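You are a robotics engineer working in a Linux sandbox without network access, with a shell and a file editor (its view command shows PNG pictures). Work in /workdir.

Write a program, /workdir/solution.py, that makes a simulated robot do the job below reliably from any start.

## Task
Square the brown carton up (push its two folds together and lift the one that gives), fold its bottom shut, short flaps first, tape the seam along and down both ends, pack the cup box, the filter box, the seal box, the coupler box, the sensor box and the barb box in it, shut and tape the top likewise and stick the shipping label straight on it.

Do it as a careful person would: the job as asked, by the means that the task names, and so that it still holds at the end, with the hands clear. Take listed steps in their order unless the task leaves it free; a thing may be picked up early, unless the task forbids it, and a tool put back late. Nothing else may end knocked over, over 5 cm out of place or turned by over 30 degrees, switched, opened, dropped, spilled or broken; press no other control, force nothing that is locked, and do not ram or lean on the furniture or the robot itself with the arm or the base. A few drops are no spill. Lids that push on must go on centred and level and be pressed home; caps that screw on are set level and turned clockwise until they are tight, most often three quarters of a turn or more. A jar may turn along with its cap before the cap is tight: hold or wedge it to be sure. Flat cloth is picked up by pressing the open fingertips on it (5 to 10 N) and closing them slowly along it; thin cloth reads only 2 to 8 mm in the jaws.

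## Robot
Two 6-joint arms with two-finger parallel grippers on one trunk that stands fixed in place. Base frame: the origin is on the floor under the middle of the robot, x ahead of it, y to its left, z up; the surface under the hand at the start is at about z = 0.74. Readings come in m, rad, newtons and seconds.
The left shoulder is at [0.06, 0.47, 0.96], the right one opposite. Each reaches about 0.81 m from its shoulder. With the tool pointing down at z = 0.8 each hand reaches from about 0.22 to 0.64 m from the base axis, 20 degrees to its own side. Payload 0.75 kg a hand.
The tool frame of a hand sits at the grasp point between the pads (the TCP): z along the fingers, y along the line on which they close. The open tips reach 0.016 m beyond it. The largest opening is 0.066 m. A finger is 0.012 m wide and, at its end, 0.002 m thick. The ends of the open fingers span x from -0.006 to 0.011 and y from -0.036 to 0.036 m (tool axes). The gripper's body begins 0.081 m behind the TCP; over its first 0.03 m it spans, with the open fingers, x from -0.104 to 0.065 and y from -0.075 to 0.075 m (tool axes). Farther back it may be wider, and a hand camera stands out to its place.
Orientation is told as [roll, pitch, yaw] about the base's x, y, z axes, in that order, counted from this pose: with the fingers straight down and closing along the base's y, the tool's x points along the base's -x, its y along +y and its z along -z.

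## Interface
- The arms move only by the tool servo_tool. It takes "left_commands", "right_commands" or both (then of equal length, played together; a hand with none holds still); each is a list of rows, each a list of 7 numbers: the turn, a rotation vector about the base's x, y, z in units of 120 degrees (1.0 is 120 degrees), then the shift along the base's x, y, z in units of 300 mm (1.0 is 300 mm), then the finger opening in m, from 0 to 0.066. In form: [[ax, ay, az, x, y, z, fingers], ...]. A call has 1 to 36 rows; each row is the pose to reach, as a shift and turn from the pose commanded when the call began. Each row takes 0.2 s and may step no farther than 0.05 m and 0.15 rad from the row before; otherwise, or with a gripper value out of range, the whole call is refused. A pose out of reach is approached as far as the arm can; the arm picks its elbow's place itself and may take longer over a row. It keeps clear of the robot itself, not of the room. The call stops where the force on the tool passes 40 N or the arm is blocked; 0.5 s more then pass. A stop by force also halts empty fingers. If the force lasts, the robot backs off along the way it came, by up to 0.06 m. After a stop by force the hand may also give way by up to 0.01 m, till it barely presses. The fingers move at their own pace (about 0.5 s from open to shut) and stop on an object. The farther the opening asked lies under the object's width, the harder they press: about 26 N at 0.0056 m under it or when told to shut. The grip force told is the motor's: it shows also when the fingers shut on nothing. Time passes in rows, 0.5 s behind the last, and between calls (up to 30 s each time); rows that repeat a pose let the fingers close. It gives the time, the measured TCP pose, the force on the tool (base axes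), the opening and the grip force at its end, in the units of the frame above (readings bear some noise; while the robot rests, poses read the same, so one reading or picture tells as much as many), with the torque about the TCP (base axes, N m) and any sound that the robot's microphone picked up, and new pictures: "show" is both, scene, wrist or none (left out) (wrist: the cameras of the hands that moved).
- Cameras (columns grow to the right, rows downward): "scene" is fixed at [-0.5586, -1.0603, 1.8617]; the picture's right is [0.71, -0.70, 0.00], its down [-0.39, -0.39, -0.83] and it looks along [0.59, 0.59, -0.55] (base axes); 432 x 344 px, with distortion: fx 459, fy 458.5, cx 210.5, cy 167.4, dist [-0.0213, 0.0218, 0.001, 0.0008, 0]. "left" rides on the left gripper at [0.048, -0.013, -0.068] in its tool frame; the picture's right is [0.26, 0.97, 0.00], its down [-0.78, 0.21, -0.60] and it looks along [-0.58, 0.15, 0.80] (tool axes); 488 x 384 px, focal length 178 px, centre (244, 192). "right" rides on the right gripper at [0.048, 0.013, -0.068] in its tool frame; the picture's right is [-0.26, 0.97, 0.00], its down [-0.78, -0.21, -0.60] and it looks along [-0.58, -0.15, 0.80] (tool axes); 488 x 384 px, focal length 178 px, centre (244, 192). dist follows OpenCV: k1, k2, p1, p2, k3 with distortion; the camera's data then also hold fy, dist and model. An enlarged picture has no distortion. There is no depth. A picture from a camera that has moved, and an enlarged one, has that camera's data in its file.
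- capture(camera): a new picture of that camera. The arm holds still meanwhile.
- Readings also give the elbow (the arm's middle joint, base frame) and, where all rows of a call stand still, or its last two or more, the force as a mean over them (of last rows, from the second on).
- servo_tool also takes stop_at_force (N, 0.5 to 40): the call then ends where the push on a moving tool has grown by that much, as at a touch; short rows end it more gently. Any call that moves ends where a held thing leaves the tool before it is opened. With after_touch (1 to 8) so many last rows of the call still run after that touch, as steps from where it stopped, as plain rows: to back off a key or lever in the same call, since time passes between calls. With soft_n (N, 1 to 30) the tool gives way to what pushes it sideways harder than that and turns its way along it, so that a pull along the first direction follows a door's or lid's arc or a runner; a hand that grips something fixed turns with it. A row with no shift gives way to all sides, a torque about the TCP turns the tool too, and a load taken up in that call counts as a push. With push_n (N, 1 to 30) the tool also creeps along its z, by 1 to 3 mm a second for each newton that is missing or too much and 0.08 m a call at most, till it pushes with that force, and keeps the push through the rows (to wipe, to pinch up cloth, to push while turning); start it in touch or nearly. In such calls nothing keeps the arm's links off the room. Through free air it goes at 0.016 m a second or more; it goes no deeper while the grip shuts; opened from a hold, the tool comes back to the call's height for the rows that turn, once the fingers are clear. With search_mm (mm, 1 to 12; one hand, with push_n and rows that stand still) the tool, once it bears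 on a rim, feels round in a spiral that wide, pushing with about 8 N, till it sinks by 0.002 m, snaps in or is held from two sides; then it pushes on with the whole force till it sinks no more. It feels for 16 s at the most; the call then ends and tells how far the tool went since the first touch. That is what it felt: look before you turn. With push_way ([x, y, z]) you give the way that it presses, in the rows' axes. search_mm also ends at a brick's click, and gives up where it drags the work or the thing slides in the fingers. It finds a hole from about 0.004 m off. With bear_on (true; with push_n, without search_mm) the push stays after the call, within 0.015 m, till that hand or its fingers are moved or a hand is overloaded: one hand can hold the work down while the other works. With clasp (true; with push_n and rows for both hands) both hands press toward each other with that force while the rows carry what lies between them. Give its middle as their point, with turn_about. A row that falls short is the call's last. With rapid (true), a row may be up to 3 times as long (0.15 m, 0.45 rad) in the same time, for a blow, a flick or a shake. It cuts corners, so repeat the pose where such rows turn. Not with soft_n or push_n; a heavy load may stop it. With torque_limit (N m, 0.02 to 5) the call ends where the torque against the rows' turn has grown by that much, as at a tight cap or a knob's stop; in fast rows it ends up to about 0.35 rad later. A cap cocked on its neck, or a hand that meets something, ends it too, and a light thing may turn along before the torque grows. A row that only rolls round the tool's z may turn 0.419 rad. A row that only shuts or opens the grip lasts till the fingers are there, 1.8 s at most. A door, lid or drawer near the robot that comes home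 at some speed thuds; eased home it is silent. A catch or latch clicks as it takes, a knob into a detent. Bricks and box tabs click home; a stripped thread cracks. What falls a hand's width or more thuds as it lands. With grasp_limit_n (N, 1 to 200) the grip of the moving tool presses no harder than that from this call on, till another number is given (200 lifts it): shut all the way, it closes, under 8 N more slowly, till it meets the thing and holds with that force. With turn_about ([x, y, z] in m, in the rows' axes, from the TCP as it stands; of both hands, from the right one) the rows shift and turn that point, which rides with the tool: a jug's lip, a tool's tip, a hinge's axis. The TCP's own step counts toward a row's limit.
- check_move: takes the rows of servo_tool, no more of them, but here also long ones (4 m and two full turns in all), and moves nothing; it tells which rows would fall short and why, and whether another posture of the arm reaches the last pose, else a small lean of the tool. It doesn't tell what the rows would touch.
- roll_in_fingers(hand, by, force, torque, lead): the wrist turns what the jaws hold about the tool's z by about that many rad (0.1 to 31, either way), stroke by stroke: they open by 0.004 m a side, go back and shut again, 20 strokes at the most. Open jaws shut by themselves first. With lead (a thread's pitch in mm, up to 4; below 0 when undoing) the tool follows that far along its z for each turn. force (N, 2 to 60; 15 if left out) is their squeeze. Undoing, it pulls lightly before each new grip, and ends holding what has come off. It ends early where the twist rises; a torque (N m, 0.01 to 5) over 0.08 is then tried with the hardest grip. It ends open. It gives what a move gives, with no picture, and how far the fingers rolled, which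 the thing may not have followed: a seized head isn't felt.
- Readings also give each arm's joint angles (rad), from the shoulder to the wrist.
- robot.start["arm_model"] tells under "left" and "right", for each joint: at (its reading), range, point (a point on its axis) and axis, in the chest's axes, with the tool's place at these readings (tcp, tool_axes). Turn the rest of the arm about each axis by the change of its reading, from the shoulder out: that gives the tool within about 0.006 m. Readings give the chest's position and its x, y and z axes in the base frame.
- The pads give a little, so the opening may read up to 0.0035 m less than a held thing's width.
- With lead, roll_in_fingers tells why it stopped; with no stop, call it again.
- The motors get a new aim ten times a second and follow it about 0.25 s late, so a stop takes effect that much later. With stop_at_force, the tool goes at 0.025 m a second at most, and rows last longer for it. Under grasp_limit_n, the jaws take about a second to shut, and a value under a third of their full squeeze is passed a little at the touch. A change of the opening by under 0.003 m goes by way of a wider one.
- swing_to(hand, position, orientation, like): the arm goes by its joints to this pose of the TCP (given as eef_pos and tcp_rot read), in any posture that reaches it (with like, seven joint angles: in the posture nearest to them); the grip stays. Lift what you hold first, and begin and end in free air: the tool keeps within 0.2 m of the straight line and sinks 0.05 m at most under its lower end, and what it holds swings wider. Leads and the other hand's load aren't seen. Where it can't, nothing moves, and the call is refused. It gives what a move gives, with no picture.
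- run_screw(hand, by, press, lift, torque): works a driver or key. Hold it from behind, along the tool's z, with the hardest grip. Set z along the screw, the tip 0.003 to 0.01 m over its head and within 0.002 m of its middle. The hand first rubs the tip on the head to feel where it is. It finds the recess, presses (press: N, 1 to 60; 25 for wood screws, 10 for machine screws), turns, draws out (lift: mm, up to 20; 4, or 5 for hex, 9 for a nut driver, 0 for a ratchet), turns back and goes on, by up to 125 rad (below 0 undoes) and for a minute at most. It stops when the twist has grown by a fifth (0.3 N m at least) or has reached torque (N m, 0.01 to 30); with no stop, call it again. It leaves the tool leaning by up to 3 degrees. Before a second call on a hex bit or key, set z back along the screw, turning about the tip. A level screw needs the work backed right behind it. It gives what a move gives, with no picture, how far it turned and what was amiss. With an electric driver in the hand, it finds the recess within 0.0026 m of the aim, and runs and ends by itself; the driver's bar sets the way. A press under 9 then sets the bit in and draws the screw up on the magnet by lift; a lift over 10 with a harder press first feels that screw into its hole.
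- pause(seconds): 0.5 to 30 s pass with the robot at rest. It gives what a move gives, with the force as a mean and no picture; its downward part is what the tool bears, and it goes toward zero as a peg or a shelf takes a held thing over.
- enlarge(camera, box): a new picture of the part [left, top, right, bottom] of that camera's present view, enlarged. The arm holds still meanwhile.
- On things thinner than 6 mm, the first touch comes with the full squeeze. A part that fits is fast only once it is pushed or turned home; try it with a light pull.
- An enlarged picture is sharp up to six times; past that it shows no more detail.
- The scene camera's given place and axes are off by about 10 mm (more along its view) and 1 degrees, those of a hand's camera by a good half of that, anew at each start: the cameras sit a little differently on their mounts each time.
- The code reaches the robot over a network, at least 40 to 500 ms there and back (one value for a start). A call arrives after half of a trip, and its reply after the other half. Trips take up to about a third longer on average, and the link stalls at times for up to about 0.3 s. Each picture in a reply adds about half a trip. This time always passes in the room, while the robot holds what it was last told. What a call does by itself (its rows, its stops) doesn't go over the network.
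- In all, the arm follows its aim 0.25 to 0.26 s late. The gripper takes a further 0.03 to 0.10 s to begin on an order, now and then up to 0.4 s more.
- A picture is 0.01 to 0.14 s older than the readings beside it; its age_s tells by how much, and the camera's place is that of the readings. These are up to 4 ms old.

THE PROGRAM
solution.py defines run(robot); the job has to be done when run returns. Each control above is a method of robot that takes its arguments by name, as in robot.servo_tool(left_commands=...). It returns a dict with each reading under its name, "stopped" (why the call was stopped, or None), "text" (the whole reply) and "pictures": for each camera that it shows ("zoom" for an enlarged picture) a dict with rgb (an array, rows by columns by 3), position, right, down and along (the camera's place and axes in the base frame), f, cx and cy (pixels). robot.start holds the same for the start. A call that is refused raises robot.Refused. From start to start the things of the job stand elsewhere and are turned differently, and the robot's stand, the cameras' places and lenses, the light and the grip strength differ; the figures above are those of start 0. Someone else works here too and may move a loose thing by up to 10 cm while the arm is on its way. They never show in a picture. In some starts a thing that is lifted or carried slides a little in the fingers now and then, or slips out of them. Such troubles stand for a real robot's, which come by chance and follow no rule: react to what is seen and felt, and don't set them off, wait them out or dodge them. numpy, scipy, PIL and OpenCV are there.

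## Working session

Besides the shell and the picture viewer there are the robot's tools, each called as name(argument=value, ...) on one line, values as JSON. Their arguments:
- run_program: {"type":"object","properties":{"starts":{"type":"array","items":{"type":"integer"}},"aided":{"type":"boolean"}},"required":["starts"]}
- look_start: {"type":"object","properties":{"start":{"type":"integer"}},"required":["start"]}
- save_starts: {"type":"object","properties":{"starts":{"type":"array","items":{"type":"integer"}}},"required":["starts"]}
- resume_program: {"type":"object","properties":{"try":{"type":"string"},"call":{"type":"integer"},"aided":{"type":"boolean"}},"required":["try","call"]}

Start 0 reads:
t: 0.0
left_eef_pos: [0.293, 0.4128, 1.0517]
left_tcp_rot: [0.004, 0.016, -0.002]
left_contact_force: [0.0, -0.3, 0.1]
left_wrist_torque: [0.0, 0.0, 0.05]
left_finger_gap: 0.0659
left_grasp_force: 0.1
left_joint angles: [0.241, -0.382, 0.0, 1.984, 0.0, 1.557, 0.239]
left_elbow: [0.005, 0.4838, 1.2618]
right_eef_pos: [0.2863, 0.0051, 0.9465]
right_tcp_rot: [-0.023, 0.012, 0.009]
right_contact_force: [0.0, -0.6, 0.5]
right_wrist_torque: [0.02, -0.05, 0.02]
right_finger_gap: 0.0661
right_grasp_force: 0.0
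right_joint angles: [1.126, 0.665, 0.0, 0.951, 0.002, 1.552, 1.117]
right_elbow: [0.1611, -0.2593, 1.1547]
chest position: [0.0, -0.0002, 0.9602]
chest axes: [[1.0, 0.0, 0.0], [0.0, 1.0, 0.0], [0.0, 0.0, 1.0]]
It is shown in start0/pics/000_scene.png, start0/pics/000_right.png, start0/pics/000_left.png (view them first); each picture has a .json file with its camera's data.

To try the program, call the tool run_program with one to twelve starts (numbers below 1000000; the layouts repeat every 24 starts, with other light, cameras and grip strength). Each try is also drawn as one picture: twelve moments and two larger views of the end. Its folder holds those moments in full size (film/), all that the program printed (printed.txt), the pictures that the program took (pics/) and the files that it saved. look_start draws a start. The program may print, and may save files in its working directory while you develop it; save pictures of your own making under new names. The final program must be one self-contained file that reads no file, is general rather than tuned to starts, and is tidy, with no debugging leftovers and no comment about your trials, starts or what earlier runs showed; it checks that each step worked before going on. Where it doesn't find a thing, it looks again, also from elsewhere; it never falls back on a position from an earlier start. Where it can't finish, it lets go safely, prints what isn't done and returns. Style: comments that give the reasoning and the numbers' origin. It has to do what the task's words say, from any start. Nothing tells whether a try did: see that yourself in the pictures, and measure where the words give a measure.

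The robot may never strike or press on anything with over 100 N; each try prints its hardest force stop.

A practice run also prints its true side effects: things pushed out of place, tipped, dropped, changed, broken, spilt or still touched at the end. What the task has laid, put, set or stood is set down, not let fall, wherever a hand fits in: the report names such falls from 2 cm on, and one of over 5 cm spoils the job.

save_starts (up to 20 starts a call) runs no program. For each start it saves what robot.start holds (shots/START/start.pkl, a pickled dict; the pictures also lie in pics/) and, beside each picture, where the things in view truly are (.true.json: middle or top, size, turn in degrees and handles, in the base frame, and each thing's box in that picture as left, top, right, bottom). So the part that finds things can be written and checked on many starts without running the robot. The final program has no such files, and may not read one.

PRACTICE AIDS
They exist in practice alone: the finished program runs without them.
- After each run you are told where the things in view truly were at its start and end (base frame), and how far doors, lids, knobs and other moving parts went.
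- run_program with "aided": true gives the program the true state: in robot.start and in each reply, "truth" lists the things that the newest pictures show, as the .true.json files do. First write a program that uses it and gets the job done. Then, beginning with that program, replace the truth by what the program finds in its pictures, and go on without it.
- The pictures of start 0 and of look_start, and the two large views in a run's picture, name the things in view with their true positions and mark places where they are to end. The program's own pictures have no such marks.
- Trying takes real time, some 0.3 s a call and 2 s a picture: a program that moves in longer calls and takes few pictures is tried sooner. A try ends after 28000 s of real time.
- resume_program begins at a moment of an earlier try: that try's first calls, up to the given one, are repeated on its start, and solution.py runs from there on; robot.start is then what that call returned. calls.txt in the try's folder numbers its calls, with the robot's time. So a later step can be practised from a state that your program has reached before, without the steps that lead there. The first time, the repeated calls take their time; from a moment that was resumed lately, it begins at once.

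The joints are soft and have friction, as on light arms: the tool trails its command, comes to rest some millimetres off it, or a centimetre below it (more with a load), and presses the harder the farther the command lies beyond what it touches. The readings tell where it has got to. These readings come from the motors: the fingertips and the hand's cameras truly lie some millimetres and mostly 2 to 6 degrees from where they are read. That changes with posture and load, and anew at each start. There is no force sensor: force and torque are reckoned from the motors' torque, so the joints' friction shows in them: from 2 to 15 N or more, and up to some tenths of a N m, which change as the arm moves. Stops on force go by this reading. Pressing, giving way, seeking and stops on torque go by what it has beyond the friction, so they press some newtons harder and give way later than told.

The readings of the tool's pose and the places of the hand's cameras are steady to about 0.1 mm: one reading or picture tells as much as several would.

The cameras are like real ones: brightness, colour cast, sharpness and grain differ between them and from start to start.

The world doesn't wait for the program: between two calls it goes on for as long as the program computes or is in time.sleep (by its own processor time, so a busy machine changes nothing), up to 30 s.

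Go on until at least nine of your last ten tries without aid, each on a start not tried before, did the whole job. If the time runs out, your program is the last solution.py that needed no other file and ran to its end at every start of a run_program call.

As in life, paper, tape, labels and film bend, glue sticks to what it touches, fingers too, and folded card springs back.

```bash
cd /workdir && ls -laR . | head -50 && cat start0/pics/*.json && nproc && free -g && python3 --version
```

```text
.:
total 16
drwxr-xr-x  4 agent agent 4096 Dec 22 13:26 .
drwxr-xr-x 22 root  root  4096 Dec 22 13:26 ..
drwxr-xr-x  2 agent agent 4096 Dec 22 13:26 pics
drwxr-xr-x  3 agent agent 4096 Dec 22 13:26 start0

./pics:
total 8
drwxr-xr-x 2 agent agent 4096 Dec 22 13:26 .
drwxr-xr-x 4 agent agent 4096 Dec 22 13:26 ..

./start0:
total 12
drwxr-xr-x 3 agent agent 4096 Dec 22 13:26 .
drwxr-xr-x 4 agent agent 4096 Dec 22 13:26 ..
drwxr-xr-x 2 agent agent 4096 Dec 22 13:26 pics

./start0/pics:
total 704
drwxr-xr-x 2 agent agent   4096 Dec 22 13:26 .
drwxr-xr-x 3 agent agent   4096 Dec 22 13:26 ..
-rw-r--r-- 1 agent agent    196 Jan  1  1970 000_left.json
-rw-r--r-- 1 agent agent 257507 Jan  1  1970 000_left.png
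-rw-r--r-- 1 agent agent    200 Jan  1  1970 000_right.json
-rw-r--r-- 1 agent agent 238325 Jan  1  1970 000_right.png
-rw-r--r-- 1 agent agent    276 Jan  1  1970 000_scene.json
-rw-r--r-- 1 agent agent 199362 Jan  1  1970 000_scene.png
{"position": [0.2464, 0.3994, 1.1208], "right": [-0.2547, 0.967, 0.0073], "down": [0.7847, 0.2022, 0.586], "along": [0.5652, 0.1549, -0.8103], "f": 178.5, "cx": 244.0, "cy": 192.0, "age_s": 0.048}{"position": [0.2403, 0.0191, 1.0147], "right": [0.2481, 0.9684, -0.0248], "down": [0.7842, -0.1857, 0.5919], "along": [0.5687, -0.1662, -0.8056], "f": 178.5, "cx": 244.0, "cy": 192.0, "age_s": 0.019}{"position": [-0.5586, -1.0603, 1.8617], "right": [0.7123, -0.7019, 0.0], "down": [-0.387, -0.3927, -0.8342], "along": [0.5856, 0.5942, -0.5514], "f": 459.0, "cx": 210.5, "cy": 167.4, "fy": 458.5, "dist": [-0.0213, 0.0218, 0.001, 0.0008, 0], "model": "radial", "age_s": 0.075}2
               total        used        free      shared  buff/cache   available
Mem:               3           0           3           0           0           3
Swap:              0           0           0
Python 3.13.15
```

View /workdir/start0/pics/000_scene.png

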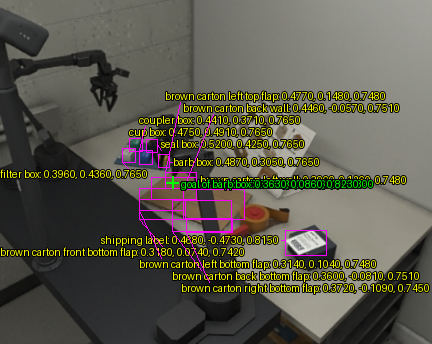

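View /workdir/start0/pics/000_right.png

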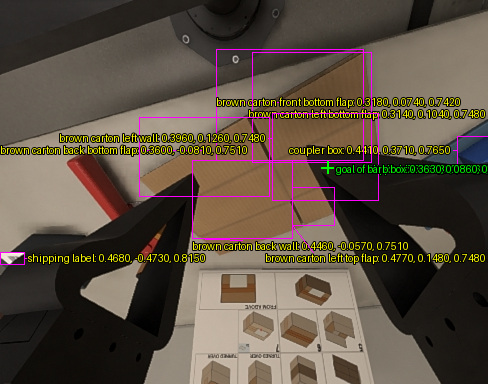

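View /workdir/start0/pics/000_left.png

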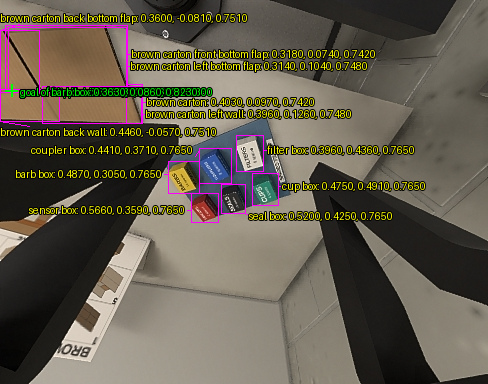

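save_starts(starts=[0,1,2,3,4,5,6,7,8,9,10,11,12,13,14,15,16,17,18,19])

```text
shots/0: start.pkl, pics/000_scene.true.json, pics/000_right.true.json, pics/000_left.true.json
shots/1: start.pkl, pics/000_scene.true.json, pics/000_right.true.json, pics/000_left.true.json
shots/2: start.pkl, pics/000_scene.true.json, pics/000_right.true.json, pics/000_left.true.json
shots/3: start.pkl, pics/000_scene.true.json, pics/000_right.true.json, pics/000_left.true.json
shots/4: start.pkl, pics/000_scene.true.json, pics/000_right.true.json, pics/000_left.true.json
shots/5: start.pkl, pics/000_scene.true.json, pics/000_right.true.json, pics/000_left.true.json
shots/6: start.pkl, pics/000_scene.true.json, pics/000_right.true.json, pics/000_left.true.json
shots/7: start.pkl, pics/000_scene.true.json, pics/000_right.true.json, pics/000_left.true.json
shots/8: start.pkl, pics/000_scene.true.json, pics/000_right.true.json, pics/000_left.true.json
shots/9: start.pkl, pics/000_scene.true.json, pics/000_right.true.json, pics/000_left.true.json
shots/10: start.pkl, pics/000_scene.true.json, pics/000_right.true.json, pics/000_left.true.json
shots/11: start.pkl, pics/000_scene.true.json, pics/000_right.true.json, pics/000_left.true.json
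shots/12: start.pkl, pics/000_scene.true.json, pics/000_right.true.json, pics/000_left.true.json
shots/13: start.pkl, pics/000_scene.true.json, pics/000_right.true.json, pics/000_left.true.json
shots/14: start.pkl, pics/000_scene.true.json, pics/000_right.true.json, pics/000_left.true.json
shots/15: start.pkl, pics/000_scene.true.json, pics/000_right.true.json, pics/000_left.true.json
shots/16: start.pkl, pics/000_scene.true.json, pics/000_right.true.json, pics/000_left.true.json
shots/17: start.pkl, pics/000_scene.true.json, pics/000_right.true.json, pics/000_left.true.json
shots/18: start.pkl, pics/000_scene.true.json, pics/000_right.true.json, pics/000_left.true.json
shots/19: start.pkl, pics/000_scene.true.json, pics/000_right.true.json, pics/000_left.true.json
```

save_starts(starts=[20,21,22,23])

```text
shots/20: start.pkl, pics/000_scene.true.json, pics/000_right.true.json, pics/000_left.true.json
shots/21: start.pkl, pics/000_scene.true.json, pics/000_right.true.json, pics/000_left.true.json
shots/22: start.pkl, pics/000_scene.true.json, pics/000_right.true.json, pics/000_left.true.json
shots/23: start.pkl, pics/000_scene.true.json, pics/000_right.true.json, pics/000_left.true.json
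```

```bash
cd /workdir && ls shots/0/pics && for c in scene right left; do echo == $c; cat shots/0/pics/000_$c.true.json; echo; done; python3 -c "
import pickle
s=pickle.load(open('shots/0/start.pkl','rb'))
for k,v in s.items():
    if k=='pictures':
        for c,p in v.items(): print(c,{a:(b if a!='rgb' else b.shape) for a,b in p.items()})
    else: print(k,v)
"; pip list 2>/dev/null
```

```text
000_left.json
000_left.png
000_left.true.json
000_right.json
000_right.png
000_right.true.json
000_scene.json
000_scene.png
000_scene.true.json
== scene
{"time_s": 0.0, "things": [{"name": "brown carton", "centre": [0.403, 0.097, 0.742], "size": [0.22, 0.096, 0.004], "yaw": -75.0, "tilt": 0, "foot_top_z": [0.74, 0.743]}, {"name": "cup box", "centre": [0.475, 0.491, 0.765], "size": [0.056, 0.04, 0.035], "yaw": -142.0, "tilt": 0, "foot_top_z": [0.748, 0.783], "box": [129, 138, 142, 151]}, {"name": "brown carton inside", "top": [0.363, 0.086, 0.823], "size": [0.208, 0.148], "yaw": -75.0}, {"name": "filter box", "centre": [0.396, 0.436, 0.765], "size": [0.056, 0.04, 0.035], "yaw": -149.0, "tilt": 0, "foot_top_z": [0.748, 0.783], "box": [122, 148, 135, 162]}, {"name": "seal box", "centre": [0.52, 0.425, 0.765], "size": [0.056, 0.04, 0.035], "yaw": -147.0, "tilt": 0, "foot_top_z": [0.748, 0.783], "box": [146, 139, 157, 152]}, {"name": "coupler box", "centre": [0.441, 0.371, 0.765], "size": [0.056, 0.04, 0.035], "yaw": -140.0, "tilt": 0, "foot_top_z": [0.748, 0.783], "box": [139, 150, 152, 164]}, {"name": "sensor box", "centre": [0.566, 0.359, 0.765], "size": [0.056, 0.04, 0.035], "yaw": -141.0, "tilt": 0, "foot_top_z": [0.748, 0.783]}, {"name": "barb box", "centre": [0.487, 0.305, 0.765], "size": [0.056, 0.04, 0.035], "yaw": -148.0, "tilt": 0, "foot_top_z": [0.748, 0.783], "box":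 [158, 154, 169, 167]}, {"name": "shipping label", "centre": [0.468, -0.473, 0.815], "size": [0.076, 0.114, 0.0], "yaw": -106.0, "tilt": 0, "foot_top_z": [0.814, 0.816], "box": [285, 230, 326, 255]}, {"name": "brown carton front bottom flap", "centre": [0.318, 0.074, 0.742], "handles": [[0.277, 0.1, 0.742]], "moves": "turns", "axis": [-0.26, 0.96, 0.0], "pivot": [0.357, 0.084, 0.742], "now": 0.0, "shut_open": [90.0, 0.0], "box": [139, 199, 185, 219]}, {"name": "brown carton left bottom flap", "centre": [0.314, 0.104, 0.748], "handles": [[0.289, 0.071, 0.749]], "moves": "turns", "axis": [0.26, -0.96, 0.03], "pivot": [0.353, 0.114, 0.748], "now": 0.0, "shut_open": [90.0, 0.0], "box": [139, 188, 183, 210]}, {"name": "brown carton back bottom flap", "centre": [0.36, -0.081, 0.751], "handles": [[0.338, -0.123, 0.751]], "moves": "turns", "axis": [0.26, -0.96, 0.0], "pivot": [0.399, -0.07, 0.751], "now": 0.0, "shut_open": [90.0, 0.0], "box": [172, 200, 231, 231]}, {"name": "brown carton right bottom flap", "centre": [0.372, -0.109, 0.745], "handles": [[0.334, -0.092, 0.744]], "moves": "turns", "axis": [-0.26, 0.96, -0.03], "pivot": [0.411, -0.098, 0.745], "now": -0.0, "shut_open": [90.0, 0.0], "box": [186, 218, 232, 232]}, {"name": "brown carton left wall", "centre": [0.396, 0.126, 0.748], "moves": "turns", "axis": [-0.96, -0.26, 0.0], "pivot": [0.417, 0.049, 0.749], "now": 2.0, "shut_open": [90.0, 0.0], "box": [151, 177, 196, 199]}, {"name": "brown carton back wall", "centre": [0.446, -0.057, 0.751], "moves": "turns", "axis": [-0.96, -0.26, 0.0], "pivot": [0.475, -0.163, 0.749], "now": 178.0, "shut_open": [90.0, 0.0], "box": [183, 189, 244, 219]}, {"name": "brown carton left top flap", "centre": [0.477, 0.148, 0.748], "handles": [[0.509, 0.157, 0.748]], "moves": "turns", "axis":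 [-0.26, 0.96, -0.03], "pivot": [0.438, 0.138, 0.748], "now": 0.0, "shut_open": [90.0, 0.0], "box": [165, 172, 196, 188]}]}
== right
{"time_s": 0.0, "things": [{"name": "brown carton", "centre": [0.403, 0.097, 0.742], "size": [0.22, 0.096, 0.004], "yaw": -75.0, "tilt": 0, "foot_top_z": [0.74, 0.743]}, {"name": "cup box", "centre": [0.475, 0.491, 0.765], "size": [0.056, 0.04, 0.035], "yaw": -142.0, "tilt": 0, "foot_top_z": [0.748, 0.783]}, {"name": "brown carton inside", "top": [0.363, 0.086, 0.823], "size": [0.208, 0.148], "yaw": -75.0}, {"name": "filter box", "centre": [0.396, 0.436, 0.765], "size": [0.056, 0.04, 0.035], "yaw": -149.0, "tilt": 0, "foot_top_z": [0.748, 0.783]}, {"name": "seal box", "centre": [0.52, 0.425, 0.765], "size": [0.056, 0.04, 0.035], "yaw": -147.0, "tilt": 0, "foot_top_z": [0.748, 0.783]}, {"name": "coupler box", "centre": [0.441, 0.371, 0.765], "size": [0.056, 0.04, 0.035], "yaw": -140.0, "tilt": 0, "foot_top_z": [0.748, 0.783], "box": [457, 136, 488, 165]}, {"name": "sensor box", "centre": [0.566, 0.359, 0.765], "size": [0.056, 0.04, 0.035], "yaw": -141.0, "tilt": 0, "foot_top_z": [0.748, 0.783]}, {"name": "barb box", "centre": [0.487, 0.305, 0.765], "size": [0.056, 0.04, 0.035], "yaw": -148.0, "tilt": 0, "foot_top_z": [0.748, 0.783]}, {"name": "shipping label", "centre": [0.468, -0.473, 0.815], "size": [0.076, 0.114, 0.0], "yaw": -106.0, "tilt": 0, "foot_top_z": [0.814, 0.816], "box": [0, 252, 24, 264]}, {"name": "brown carton front bottom flap", "centre": [0.318, 0.074, 0.742], "handles": [[0.277, 0.1, 0.742]], "moves": "turns", "axis": [-0.26, 0.96, 0.0], "pivot": [0.357, 0.084, 0.742], "now": 0.0, "shut_open": [90.0, 0.0], "box": [216, 49, 363, 160]}, {"name": "brown carton left bottom flap", "centre": [0.314, 0.104, 0.748], "handles": [[0.289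, 0.071, 0.749]], "moves": "turns", "axis": [0.26, -0.96, 0.03], "pivot": [0.353, 0.114, 0.748], "now": 0.0, "shut_open": [90.0, 0.0], "box": [252, 52, 371, 162]}, {"name": "brown carton back bottom flap", "centre": [0.36, -0.081, 0.751], "handles": [[0.338, -0.123, 0.751]], "moves": "turns", "axis": [0.26, -0.96, 0.0], "pivot": [0.399, -0.07, 0.751], "now": 0.0, "shut_open": [90.0, 0.0], "box": [139, 117, 269, 196]}, {"name": "brown carton right bottom flap", "centre": [0.372, -0.109, 0.745], "handles": [[0.334, -0.092, 0.744]], "moves": "turns", "axis": [-0.26, 0.96, -0.03], "pivot": [0.411, -0.098, 0.745], "now": -0.0, "shut_open": [90.0, 0.0]}, {"name": "brown carton left wall", "centre": [0.396, 0.126, 0.748], "moves": "turns", "axis": [-0.96, -0.26, 0.0], "pivot": [0.417, 0.049, 0.749], "now": 2.0, "shut_open": [90.0, 0.0], "box": [272, 113, 378, 200]}, {"name": "brown carton back wall", "centre": [0.446, -0.057, 0.751], "moves": "turns", "axis": [-0.96, -0.26, 0.0], "pivot": [0.475, -0.163, 0.749], "now": 178.0, "shut_open": [90.0, 0.0], "box": [192, 160, 292, 238]}, {"name": "brown carton left top flap", "centre": [0.477, 0.148, 0.748], "handles": [[0.509, 0.157, 0.748]], "moves": "turns", "axis": [-0.26, 0.96, -0.03], "pivot": [0.438, 0.138, 0.748], "now": 0.0, "shut_open": [90.0, 0.0], "box": [292, 187, 334, 225]}]}
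== left
{"time_s": 0.0, "things": [{"name": "brown carton", "centre": [0.403, 0.097, 0.742], "size": [0.22, 0.096, 0.004], "yaw": -75.0, "tilt": 0, "foot_top_z": [0.74, 0.743], "box": [126, 84, 142, 123]}, {"name": "cup box", "centre": [0.475, 0.491, 0.765], "size": [0.056, 0.04, 0.035], "yaw": -142.0, "tilt": 0, "foot_top_z": [0.748, 0.783], "box": [252, 173, 278, 205]}, {"name": "brown carton inside", "top": [0.363, 0.086, 0.823], "size": [0.208, 0.148], "yaw": -75.0}, {"name": "filter box", "centre": [0.396, 0.436, 0.765], "size": [0.056, 0.04, 0.035], "yaw": -149.0, "tilt": 0, "foot_top_z": [0.748, 0.783], "box": [236, 135, 263, 171]}, {"name": "seal box", "centre": [0.52, 0.425, 0.765], "size": [0.056, 0.04, 0.035], "yaw": -147.0, "tilt": 0, "foot_top_z": [0.748, 0.783], "box": [221, 184, 245, 213]}, {"name": "coupler box", "centre": [0.441, 0.371, 0.765], "size": [0.056, 0.04, 0.035], "yaw": -140.0, "tilt": 0, "foot_top_z": [0.748, 0.783], "box": [199, 148, 231, 183]}, {"name": "sensor box", "centre": [0.566, 0.359, 0.765], "size": [0.056, 0.04, 0.035], "yaw": -141.0, "tilt": 0, "foot_top_z": [0.748, 0.783], "box": [191, 193, 218, 222]}, {"name": "barb box", "centre": [0.487, 0.305, 0.765], "size": [0.056, 0.04, 0.035], "yaw": -148.0, "tilt": 0, "foot_top_z": [0.748, 0.783], "box": [168, 161, 199, 193]}, {"name": "shipping label", "centre": [0.468, -0.473, 0.815], "size": [0.076, 0.114, 0.0], "yaw": -106.0, "tilt": 0, "foot_top_z": [0.814, 0.816]}, {"name": "brown carton front bottom flap", "centre": [0.318, 0.074, 0.742], "handles": [[0.277, 0.1, 0.742]], "moves": "turns", "axis": [-0.26, 0.96, 0.0], "pivot": [0.357, 0.084, 0.742], "now": 0.0, "shut_open": [90.0, 0.0], "box": [5, 25, 127, 89]}, {"name": "brown carton left bottom flap", "centre": [0.314, 0.104, 0.748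], "handles": [[0.289, 0.071, 0.749]], "moves": "turns", "axis": [0.26, -0.96, 0.03], "pivot": [0.353, 0.114, 0.748], "now": 0.0, "shut_open": [90.0, 0.0], "box": [8, 27, 126, 92]}, {"name": "brown carton back bottom flap", "centre": [0.36, -0.081, 0.751], "handles": [[0.338, -0.123, 0.751]], "moves": "turns", "axis": [0.26, -0.96, 0.0], "pivot": [0.399, -0.07, 0.751], "now": 0.0, "shut_open": [90.0, 0.0], "box": [0, 30, 39, 92]}, {"name": "brown carton right bottom flap", "centre": [0.372, -0.109, 0.745], "handles": [[0.334, -0.092, 0.744]], "moves": "turns", "axis": [-0.26, 0.96, -0.03], "pivot": [0.411, -0.098, 0.745], "now": -0.0, "shut_open": [90.0, 0.0]}, {"name": "brown carton left wall", "centre": [0.396, 0.126, 0.748], "moves": "turns", "axis": [-0.96, -0.26, 0.0], "pivot": [0.417, 0.049, 0.749], "now": 2.0, "shut_open": [90.0, 0.0], "box": [42, 86, 141, 123]}, {"name": "brown carton back wall", "centre": [0.446, -0.057, 0.751], "moves": "turns", "axis": [-0.96, -0.26, 0.0], "pivot": [0.475, -0.163, 0.749], "now": 178.0, "shut_open": [90.0, 0.0], "box": [0, 89, 59, 121]}, {"name": "brown carton left top flap", "centre": [0.477, 0.148, 0.748], "handles": [[0.509, 0.157, 0.748]], "moves": "turns", "axis": [-0.26, 0.96, -0.03], "pivot": [0.438, 0.138, 0.748], "now": 0.0, "shut_open": [90.0, 0.0]}]}
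stopped None
text t: 0.0
left_eef_pos: [0.293, 0.4128, 1.0517]
left_tcp_rot: [0.004, 0.016, -0.002]
left_contact_force: [0.0, -0.3, 0.1]
left_wrist_torque: [0.0, 0.0, 0.05]
left_finger_gap: 0.0659
left_grasp_force: 0.1
left_joint angles: [0.241, -0.382, 0.0, 1.984, 0.0, 1.557, 0.239]
left_elbow: [0.005, 0.4838, 1.2618]
right_eef_pos: [0.2863, 0.0051, 0.9465]
right_tcp_rot: [-0.023, 0.012, 0.009]
right_contact_force: [0.0, -0.6, 0.5]
right_wrist_torque: [0.02, -0.05, 0.02]
right_finger_gap: 0.0661
right_grasp_force: 0.0
right_joint angles: [1.126, 0.665, 0.0, 0.951, 0.002, 1.552, 1.117]
right_elbow: [0.1611, -0.2593, 1.1547]
chest position: [0.0, -0.0002, 0.9602]
chest axes: [[1.0, 0.0, 0.0], [0.0, 1.0, 0.0], [0.0, 0.0, 1.0]]
t 0.0
left_eef_pos [0.293, 0.4128, 1.0517]
left_tcp_rot [0.004, 0.016, -0.002]
left_contact_force [0.0, -0.3, 0.1]
left_wrist_torque [0.0, 0.0, 0.05]
left_finger_gap 0.0659
left_grasp_force 0.1
left_joint angles [0.241, -0.382, 0.0, 1.984, 0.0, 1.557, 0.239]
left_elbow [0.005, 0.4838, 1.2618]
right_eef_pos [0.2863, 0.0051, 0.9465]
right_tcp_rot [-0.023, 0.012, 0.009]
right_contact_force [0.0, -0.6, 0.5]
right_wrist_torque [0.02, -0.05, 0.02]
right_finger_gap 0.0661
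right_grasp_force 0.0
right_joint angles [1.126, 0.665, 0.0, 0.951, 0.002, 1.552, 1.117]
right_elbow [0.1611, -0.2593, 1.1547]
chest position [0.0, -0.0002, 0.9602]
chest axes [[1.0, 0.0, 0.0], [0.0, 1.0, 0.0], [0.0, 0.0, 1.0]]
scene {'position': array([-0.5586, -1.0603,  1.8617]), 'right': array([ 0.7123, -0.7019,  0.    ]), 'down': array([-0.387 , -0.3927, -0.8342]), 'along': array([ 0.5856,  0.5942, -0.5514]), 'f': 459.0, 'cx': 210.5, 'cy': 167.4, 'fy': 458.5, 'dist': array([-0.0213,  0.0218,  0.001 ,  0.0008,  0.    ]), 'model': 'radial', 'age_s': 0.075, 'rgb': (344, 432, 3)}
right {'position': array([0.2403, 0.0191, 1.0147]), 'right': array([ 0.2481,  0.9684, -0.0248]), 'down': array([ 0.7842, -0.1857,  0.5919]), 'along': array([ 0.5687, -0.1662, -0.8056]), 'f': 178.5, 'cx': 244.0, 'cy': 192.0, 'age_s': 0.019, 'rgb': (384, 488, 3)}
left {'position': array([0.2464, 0.3994, 1.1208]), 'right': array([-0.2547,  0.967 ,  0.0073]), 'down': array([0.7847, 0.2022, 0.586 ]), 'along': array([ 0.5652,  0.1549, -0.8103]), 'f': 178.5, 'cx': 244.0, 'cy': 192.0, 'age_s': 0.048, 'rgb': (384, 488, 3)}
arm_model {'left': {'at': [0.24033, -0.3824, 0.0, 1.98374, 0.00035, 1.55631, 0.23824], 'range': [[-3.05433, 3.05433], [-1.81514, 1.22173], [0.0, 0.0], [0.03491, 3.10669], [-3.05433, 3.05433], [-1.8326, 2.19911], [-3.05433, 3.05433]], 'point': [[0.06, 0.47, -0.048], [0.06, 0.47, 0.0], [0.06, 0.47, 0.0], [0.0049, 0.4835, 0.3005], [0.1991, 0.4359, 0.2945], [0.2962, 0.4121, 0.2914], [0.2945, 0.4125, 0.1867]], 'axis': [[0.0, 0.0, -1.0], [0.238, 0.9713, 0.0], [0.0, 0.0, 0.0], [0.238, 0.9713, 0.0], [-0.9708, 0.2379, 0.0305], [0.238, 0.9713, -0.0003], [0.0157, -0.0035, 0.9999]], 'slides': [False, False, False, False, False, False, False], 'tcp': [0.2931, 0.4128, 0.0917], 'tool_axes': [[-0.9999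, 0.0012, 0.0149], [0.0012, 1.0, 0.0035], [-0.0149, 0.0035, -0.9999]]}, 'right': {'at': [1.12574, 0.66445, 0.0, 0.95103, 0.00175, 1.5516, 1.11684], 'range': [[-3.05433, 3.05433], [-1.81514, 1.22173], [0.0, 0.0], [0.03491, 3.10669], [-3.05433, 3.05433], [-1.8326, 2.19911], [-3.05433, 3.05433]], 'point': [[0.06, -0.47, -0.0481], [0.06, -0.47, 0.0], [0.06, -0.47, 0.0], [0.1598, -0.2607, 0.1994], [0.2459, -0.0804, 0.1905], [0.2889, 0.0098, 0.186], [0.2875, 0.0075, 0.0813]], 'axis': [[0.0, 0.0, 1.0], [-0.9026, 0.4305, 0.0], [0.0, 0.0, 0.0], [-0.9026, 0.4305, 0.0], [0.4301, 0.9017, -0.0447], [-0.9025, 0.4306, 0.0017], [-0.0125, -0.0223, -0.9997]], 'slides': [False, False, False, False, False, False, False], 'tcp': [0.2864, 0.0053, -0.0136], 'tool_axes': [[-0.9999, -0.0079, 0.0119], [-0.0082, 0.9997, -0.0222], [-0.0118, -0.0223, -0.9997]]}}
```

```bash
cd /workdir && python3 -c "
import json,pickle
for s in range(24):
    T={}
    for c in ['scene','right','left']:
        for t in json.load(open(f'shots/{s}/pics/000_{c}.true.json'))['things']: T[t['name']]=t
    st=pickle.load(open(f'shots/{s}/start.pkl','rb'))
    c=T['brown carton'];l=T['shipping label']
    print(s,'carton',c['centre'],c['size'],c['yaw'],'label',l['centre'],l['yaw'],'cup',T['cup box']['centre'],T['cup box']['yaw'],T['cup box']['size'],'L',st['left_eef_pos'],'R',st['right_eef_pos'],st['chest position'],st['pictures']['scene']['position'],st['pictures']['scene']['f'],st['pictures']['left']['f'])
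    if s==0: names=set(T)
    else: names|=set(T)
print(names)
"; python3 -c "
import numpy,scipy,cv2,PIL;print(numpy.__version__,scipy.__version__,cv2.__version__,PIL.__version__)
try:
    import mujoco; print('mujoco')
except Exception as e: print(e)
try:
    import matplotlib; print('mpl')
except Exception as e: print(e)
"
python3 -c "
from PIL import Image
for c in ['scene','right','left']:
    for k in range(2):
        ims=[Image.open(f'shots/{s}/pics/000_{c}.png') for s in range(12*k,12*k+12)]
        w,h=ims[0].size
        M=Image.new('RGB',(w*4,h*3))
        for i,im in enumerate(ims): M.paste(im,((i%4)*w,(i//4)*h))
        M.save(f'/tmp/m_{c}{k}.png')
"
```

```text
0 carton [0.403, 0.097, 0.742] [0.22, 0.096, 0.004] -75.0 label [0.468, -0.473, 0.815] -106.0 cup [0.475, 0.491, 0.765] -142.0 [0.056, 0.04, 0.035] L [0.293, 0.4128, 1.0517] R [0.2863, 0.0051, 0.9465] [0.0, -0.0002, 0.9602] [-0.5586 -1.0603  1.8617] 459.0 178.5
1 carton [0.431, 0.071, 0.742] [0.22, 0.096, 0.004] -76.0 label [0.46, -0.448, 0.815] -116.0 cup [0.641, 0.419, 0.765] 121.0 [0.056, 0.04, 0.035] L [0.3408, 0.4567, 1.0035] R [0.2879, -0.0124, 1.075] [-0.0001, 0.0002, 0.9598] [-0.0301 -0.633   2.0147] 451.8 178.5
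2 carton [0.478, 0.139, 0.742] [0.22, 0.096, 0.004] -95.0 label [0.542, -0.483, 0.815] -72.0 cup [0.477, 0.472, 0.765] -56.0 [0.056, 0.04, 0.035] L [0.3319, 0.349, 1.0349] R [0.2864, 0.0014, 0.9466] [-0.0001, -0.0001, 0.9601] [0.362  0.2937 1.8897] 294.2 178.5
2.3.5 1.16.1 4.12.0 12.3.0
mujoco
No module named 'matplotlib'Traceback (most recent call last):
  File "<string>", line 8, in <module>
    c=T['brown carton'];l=T['shipping label']
      ~^^^^^^^^^^^^^^^^
KeyError: 'brown carton'
```

View /tmp/m_scene0.png

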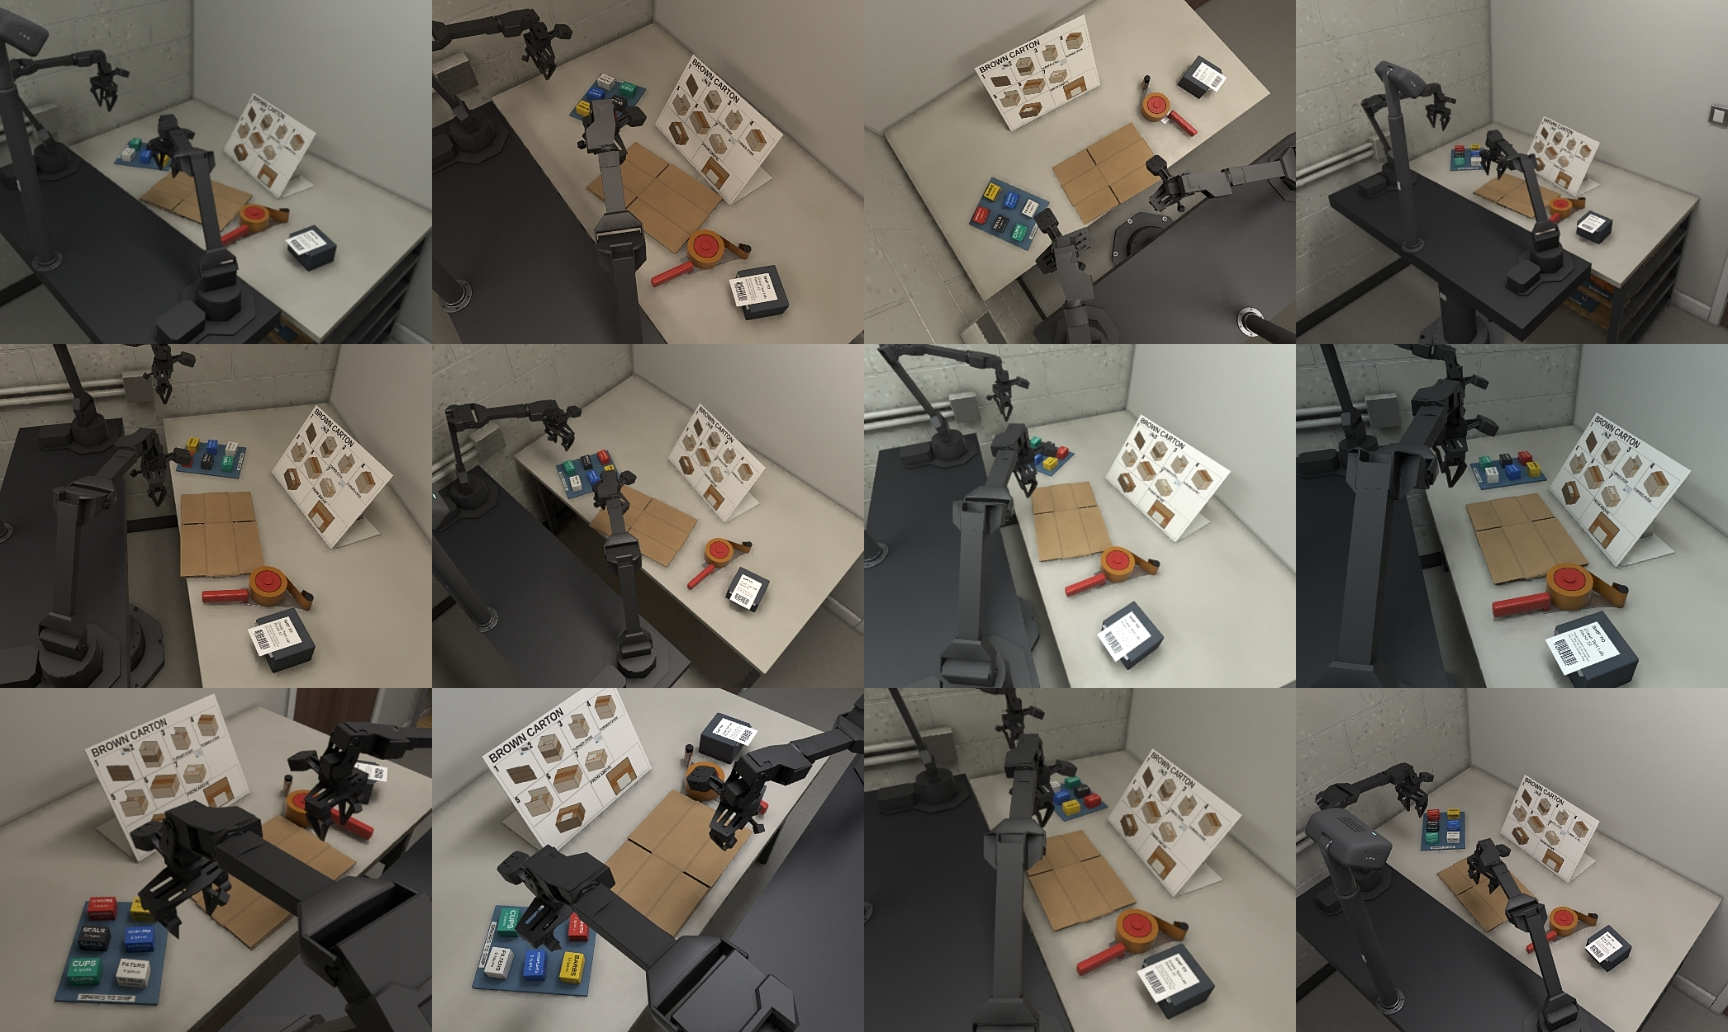

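View /tmp/m_right0.png

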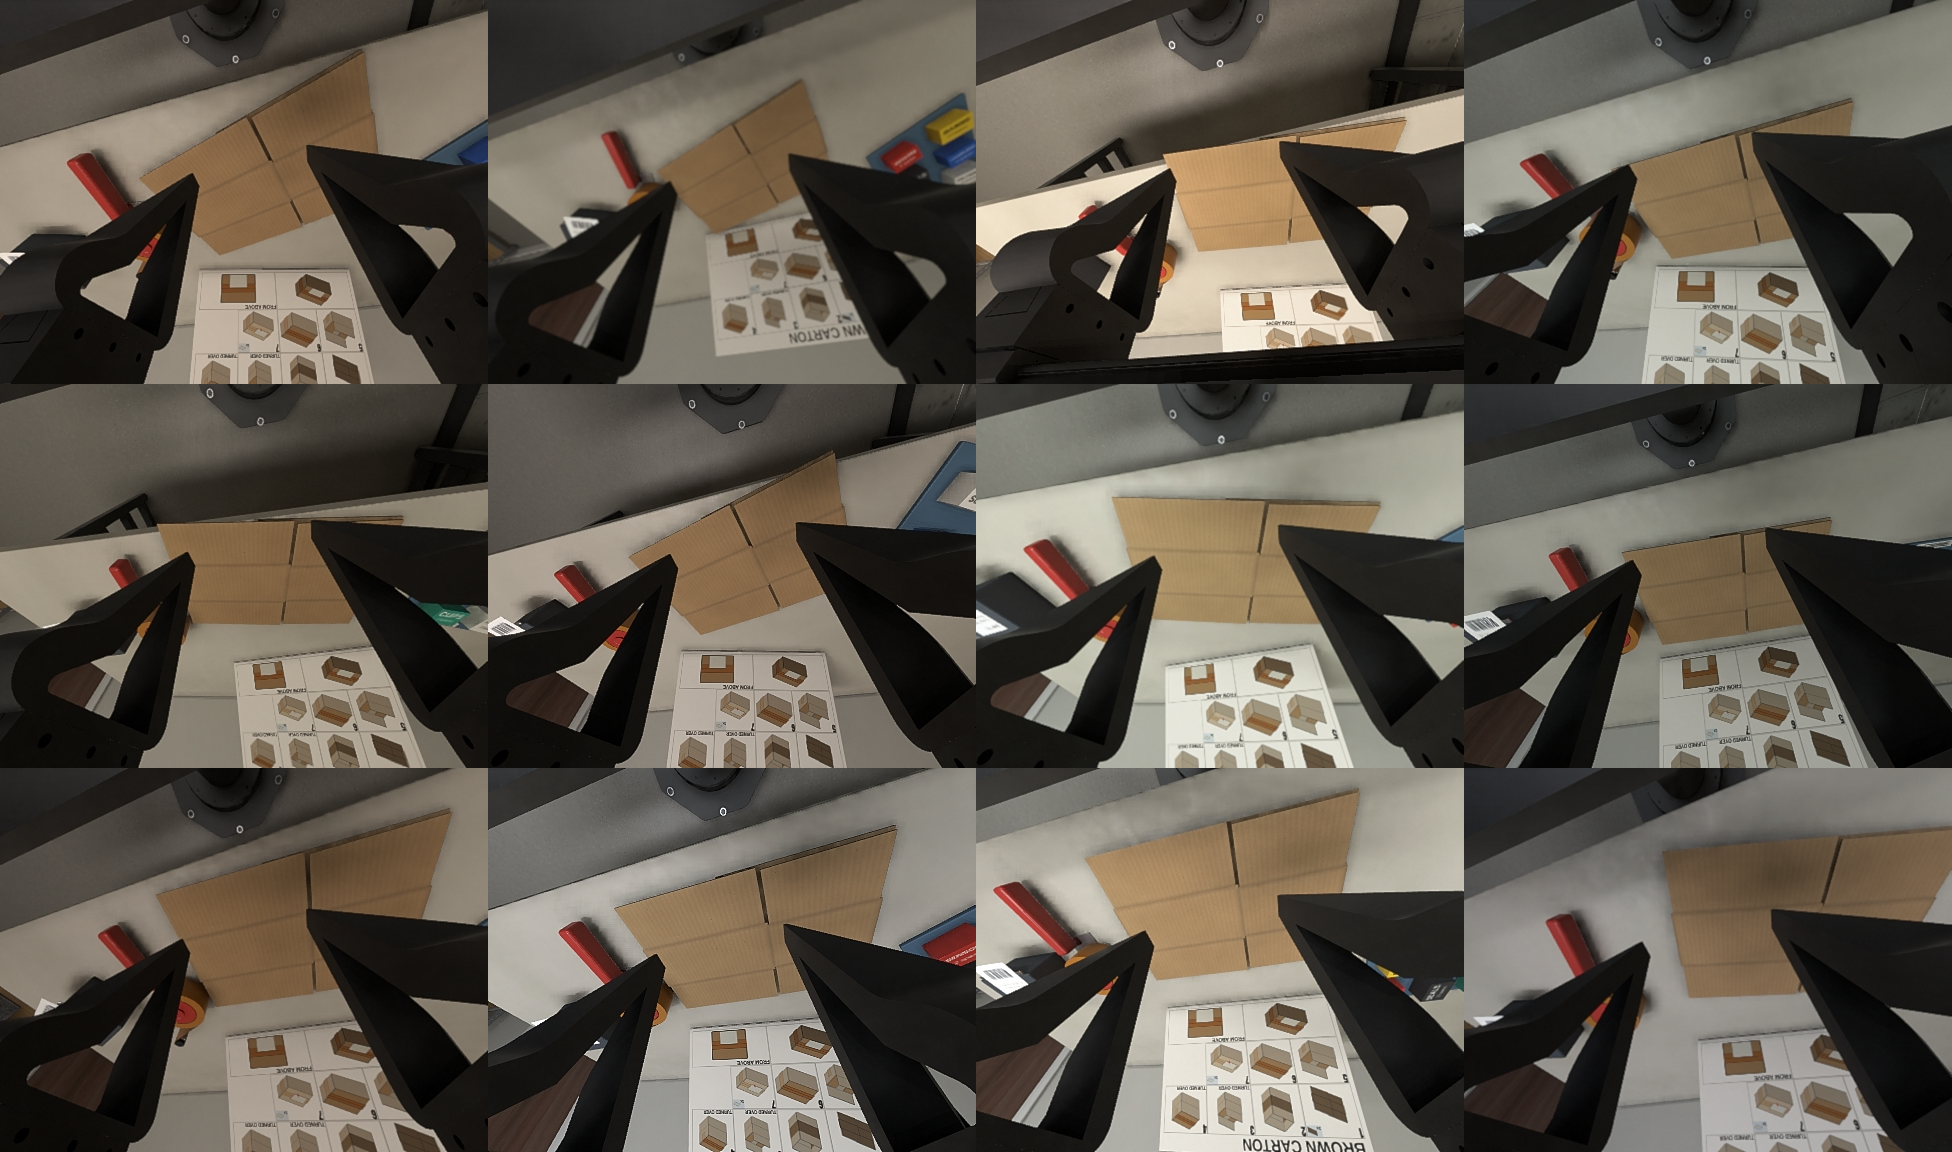

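```bash
cd /workdir && python3 -c "
import json,pickle
names=set()
for s in range(24):
    T={}
    for c in ['scene','right','left']:
        for t in json.load(open(f'shots/{s}/pics/000_{c}.true.json'))['things']: T[t['name']]=t
    st=pickle.load(open(f'shots/{s}/start.pkl','rb'))
    g=lambda n,k: T.get(n,{}).get(k)
    print(s,'carton',g('brown carton','centre'),g('brown carton','yaw'),g('brown carton back wall','pivot'),'label',g('shipping label','centre'),g('shipping label','yaw'),'cup',g('cup box','centre'),g('cup box','yaw'),'barb',g('barb box','centre'),st['pictures']['scene']['position'],st['pictures']['scene']['f'])
    names|=set(T)
print(names)
"
cat > solution.py <<'E'
import numpy as np
from PIL import Image
def run(robot):
    print([t['name'] for t in robot.start.get('truth',[])])
    r=robot.enlarge(camera='scene',box=[30,0,230,160])
    print(r['text'])
    r=robot.enlarge(camera='scene',box=[60,40,150,110])
    r=robot.enlarge(camera='scene',box=[110,0,200,70])
    r=robot.enlarge(camera='scene',box=[80,80,170,150])
    r=robot.enlarge(camera='scene',box=[130,40,220,110])
    r=robot.enlarge(camera='scene',box=[255,15,335,80])
    print([k for k in r])
    print([a for a in dir(robot) if not a.startswith('_')])
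E
```

```text
0 carton [0.403, 0.097, 0.742] -75.0 [0.475, -0.163, 0.749] label [0.468, -0.473, 0.815] -106.0 cup [0.475, 0.491, 0.765] -142.0 barb [0.487, 0.305, 0.765] [-0.5586 -1.0603  1.8617] 459.0
1 carton [0.431, 0.071, 0.742] -76.0 [0.499, -0.191, 0.749] label [0.46, -0.448, 0.815] -116.0 cup [0.641, 0.419, 0.765] 121.0 barb [0.455, 0.429, 0.765] [-0.0301 -0.633   2.0147] 451.8
2 carton [0.478, 0.139, 0.742] -95.0 [0.454, -0.129, 0.749] label [0.542, -0.483, 0.815] -72.0 cup [0.477, 0.472, 0.765] -56.0 barb [0.663, 0.473, 0.765] [0.362  0.2937 1.8897] 294.2
3 carton None None [0.474, -0.171, 0.749] label [0.418, -0.452, 0.815] -88.0 cup [0.478, 0.458, 0.765] -41.0 barb [0.658, 0.507, 0.765] [-1.0332 -1.2493  2.0355] 459.0
4 carton None None [0.458, -0.208, 0.749] label [0.541, -0.46, 0.815] -81.0 cup [0.569, 0.304, 0.765] 72.0 barb [0.454, 0.451, 0.765] [ 0.3163 -0.9736  1.7779] 418.0
5 carton [0.48, 0.001, 0.742] -78.0 [0.538, -0.262, 0.749] label [0.511, -0.578, 0.815] -77.0 cup [0.47, 0.356, 0.765] -111.0 barb [0.577, 0.203, 0.765] [-0.2442 -0.7922  2.3352] 459.0
6 carton [0.444, 0.104, 0.742] -99.0 [0.4, -0.163, 0.749] label [0.41, -0.472, 0.815] -78.0 cup [0.437, 0.527, 0.765] -139.0 barb [0.461, 0.342, 0.765] [ 0.1974 -0.6872  1.5708] 289.5
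7 carton None None [0.468, -0.144, 0.749] label [0.428, -0.396, 0.815] -88.0 cup [0.495, 0.463, 0.765] -90.0 barb [0.65, 0.358, 0.765] [ 0.1612 -0.7396  1.4089] 354.0
8 carton [0.408, 0.163, 0.742] -92.0 [0.4, -0.106, 0.749] label [0.432, -0.377, 0.815] -62.0 cup [0.467, 0.557, 0.765] -133.0 barb [0.508, 0.375, 0.765] [-0.0541  0.6933  1.526 ] 446.8
9 carton [0.418, 0.127, 0.742] -89.0 [0.422, -0.143, 0.749] label [0.504, -0.39, 0.815] -84.0 cup [0.605, 0.436, 0.765] 126.0 barb [0.419, 0.429, 0.765] [0.1034 0.599  1.6626] 431.7
10 carton [0.379, 0.09, 0.742] -90.0 [0.378, -0.18, 0.749] label [0.422, -0.43, 0.815] -90.0 cup [0.592, 0.485, 0.765] -171.0 barb [0.514, 0.315, 0.765] [ 0.0728 -0.69    1.5246] 342.2
11 carton [0.419, 0.211, 0.742] -103.0 [0.357, -0.052, 0.749] label [0.427, -0.411, 0.815] -104.0 cup [0.444, 0.5, 0.765] -43.0 barb [0.625, 0.543, 0.765] [-0.4903 -0.7039  2.2192] 459.0
12 carton [0.384, 0.071, 0.742] -89.0 [0.388, -0.199, 0.749] label [0.415, -0.519, 0.815] -106.0 cup [0.457, 0.41, 0.765] -65.0 barb [0.641, 0.381, 0.765] [ 0.1036 -0.794   1.5295] 322.6
13 carton [0.409, -0.036, 0.742] -65.0 None label [0.454, -0.542, 0.815] -105.0 cup [0.46, 0.257, 0.765] -22.0 barb [0.615, 0.361, 0.765] [ 0.2125 -0.7756  1.5732] 309.8
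14 carton None None [0.452, -0.109, 0.749] label [0.503, -0.415, 0.815] -114.0 cup [0.569, 0.465, 0.765] -74.0 barb [0.746, 0.406, 0.765] [-0.2383 -1.0393  2.1146] 459.0
15 carton [0.464, 0.037, 0.742] -85.0 [0.488, -0.232, 0.749] label [0.572, -0.512, 0.815] -84.0 cup [0.561, 0.446, 0.765] 156.0 barb [0.403, 0.346, 0.765] [0.2626 0.5405 1.734 ] 314.5
16 carton None None [0.323, -0.152, 0.749] label [0.422, -0.43, 0.815] -90.0 cup [0.462, 0.483, 0.765] -83.0 barb [0.628, 0.396, 0.765] [-0.2048 -0.7062  1.8692] 459.0
17 carton [0.463, 0.069, 0.742] -80.0 [0.511, -0.197, 0.749] label [0.426, -0.496, 0.815] -83.0 cup [0.394, 0.388, 0.765] -55.0 barb [0.58, 0.39, 0.765] [-0.8145 -1.4002  2.1599] 459.0
18 carton [0.407, 0.079, 0.742] -74.0 [0.481, -0.181, 0.749] label [0.4, -0.465, 0.815] -94.0 cup [0.451, 0.292, 0.765] 40.0 barb [0.431, 0.477, 0.765] [ 0.2876 -0.616   1.6453] 269.7
19 carton [0.509, 0.18, 0.742] -90.0 [0.51, -0.09, 0.749] label [0.47, -0.457, 0.815] -72.0 cup [0.673, 0.538, 0.765] -171.0 barb [0.595, 0.368, 0.765] [0.1348 0.5177 1.7275] 408.0
20 carton [0.409, 0.059, 0.742] -74.0 [0.485, -0.2, 0.749] label [0.409, -0.455, 0.815] -89.0 cup [0.599, 0.407, 0.765] 135.0 barb [0.416, 0.372, 0.765] [0.297  0.1922 1.8514] 294.6
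21 carton None None [0.33, -0.096, 0.749] label [0.48, -0.507, 0.815] -78.0 cup [0.311, 0.453, 0.765] -90.0 barb [0.467, 0.35, 0.765] [-0.1079  0.4069  1.6224] 387.3
22 carton [0.466, 0.13, 0.742] -79.0 [0.515, -0.135, 0.749] label [0.559, -0.503, 0.815] -80.0 cup [0.446, 0.532, 0.765] -89.0 barb [0.604, 0.432, 0.765] [0.0599 0.2862 2.2056] 459.0
23 carton [0.529, -0.01, 0.742] -90.0 [0.529, -0.28, 0.749] label [0.572, -0.53, 0.815] -90.0 cup [0.581, 0.357, 0.765] -172.0 barb [0.499, 0.189, 0.765] [ 0.2801 -0.7297  1.5676] 324.3
{'brown carton left top flap', 'filter box', 'cup box', 'brown carton right bottom flap', 'brown carton back wall', 'brown carton left wall', 'brown carton', 'sensor box', 'coupler box', 'brown carton front bottom flap', 'brown carton back bottom flap', 'barb box', 'brown carton front top flap', 'brown carton right wall', 'parts board', 'brown carton inside', 'shipping label', 'brown carton left bottom flap', 'seal box', 'brown carton back top flap'}
```

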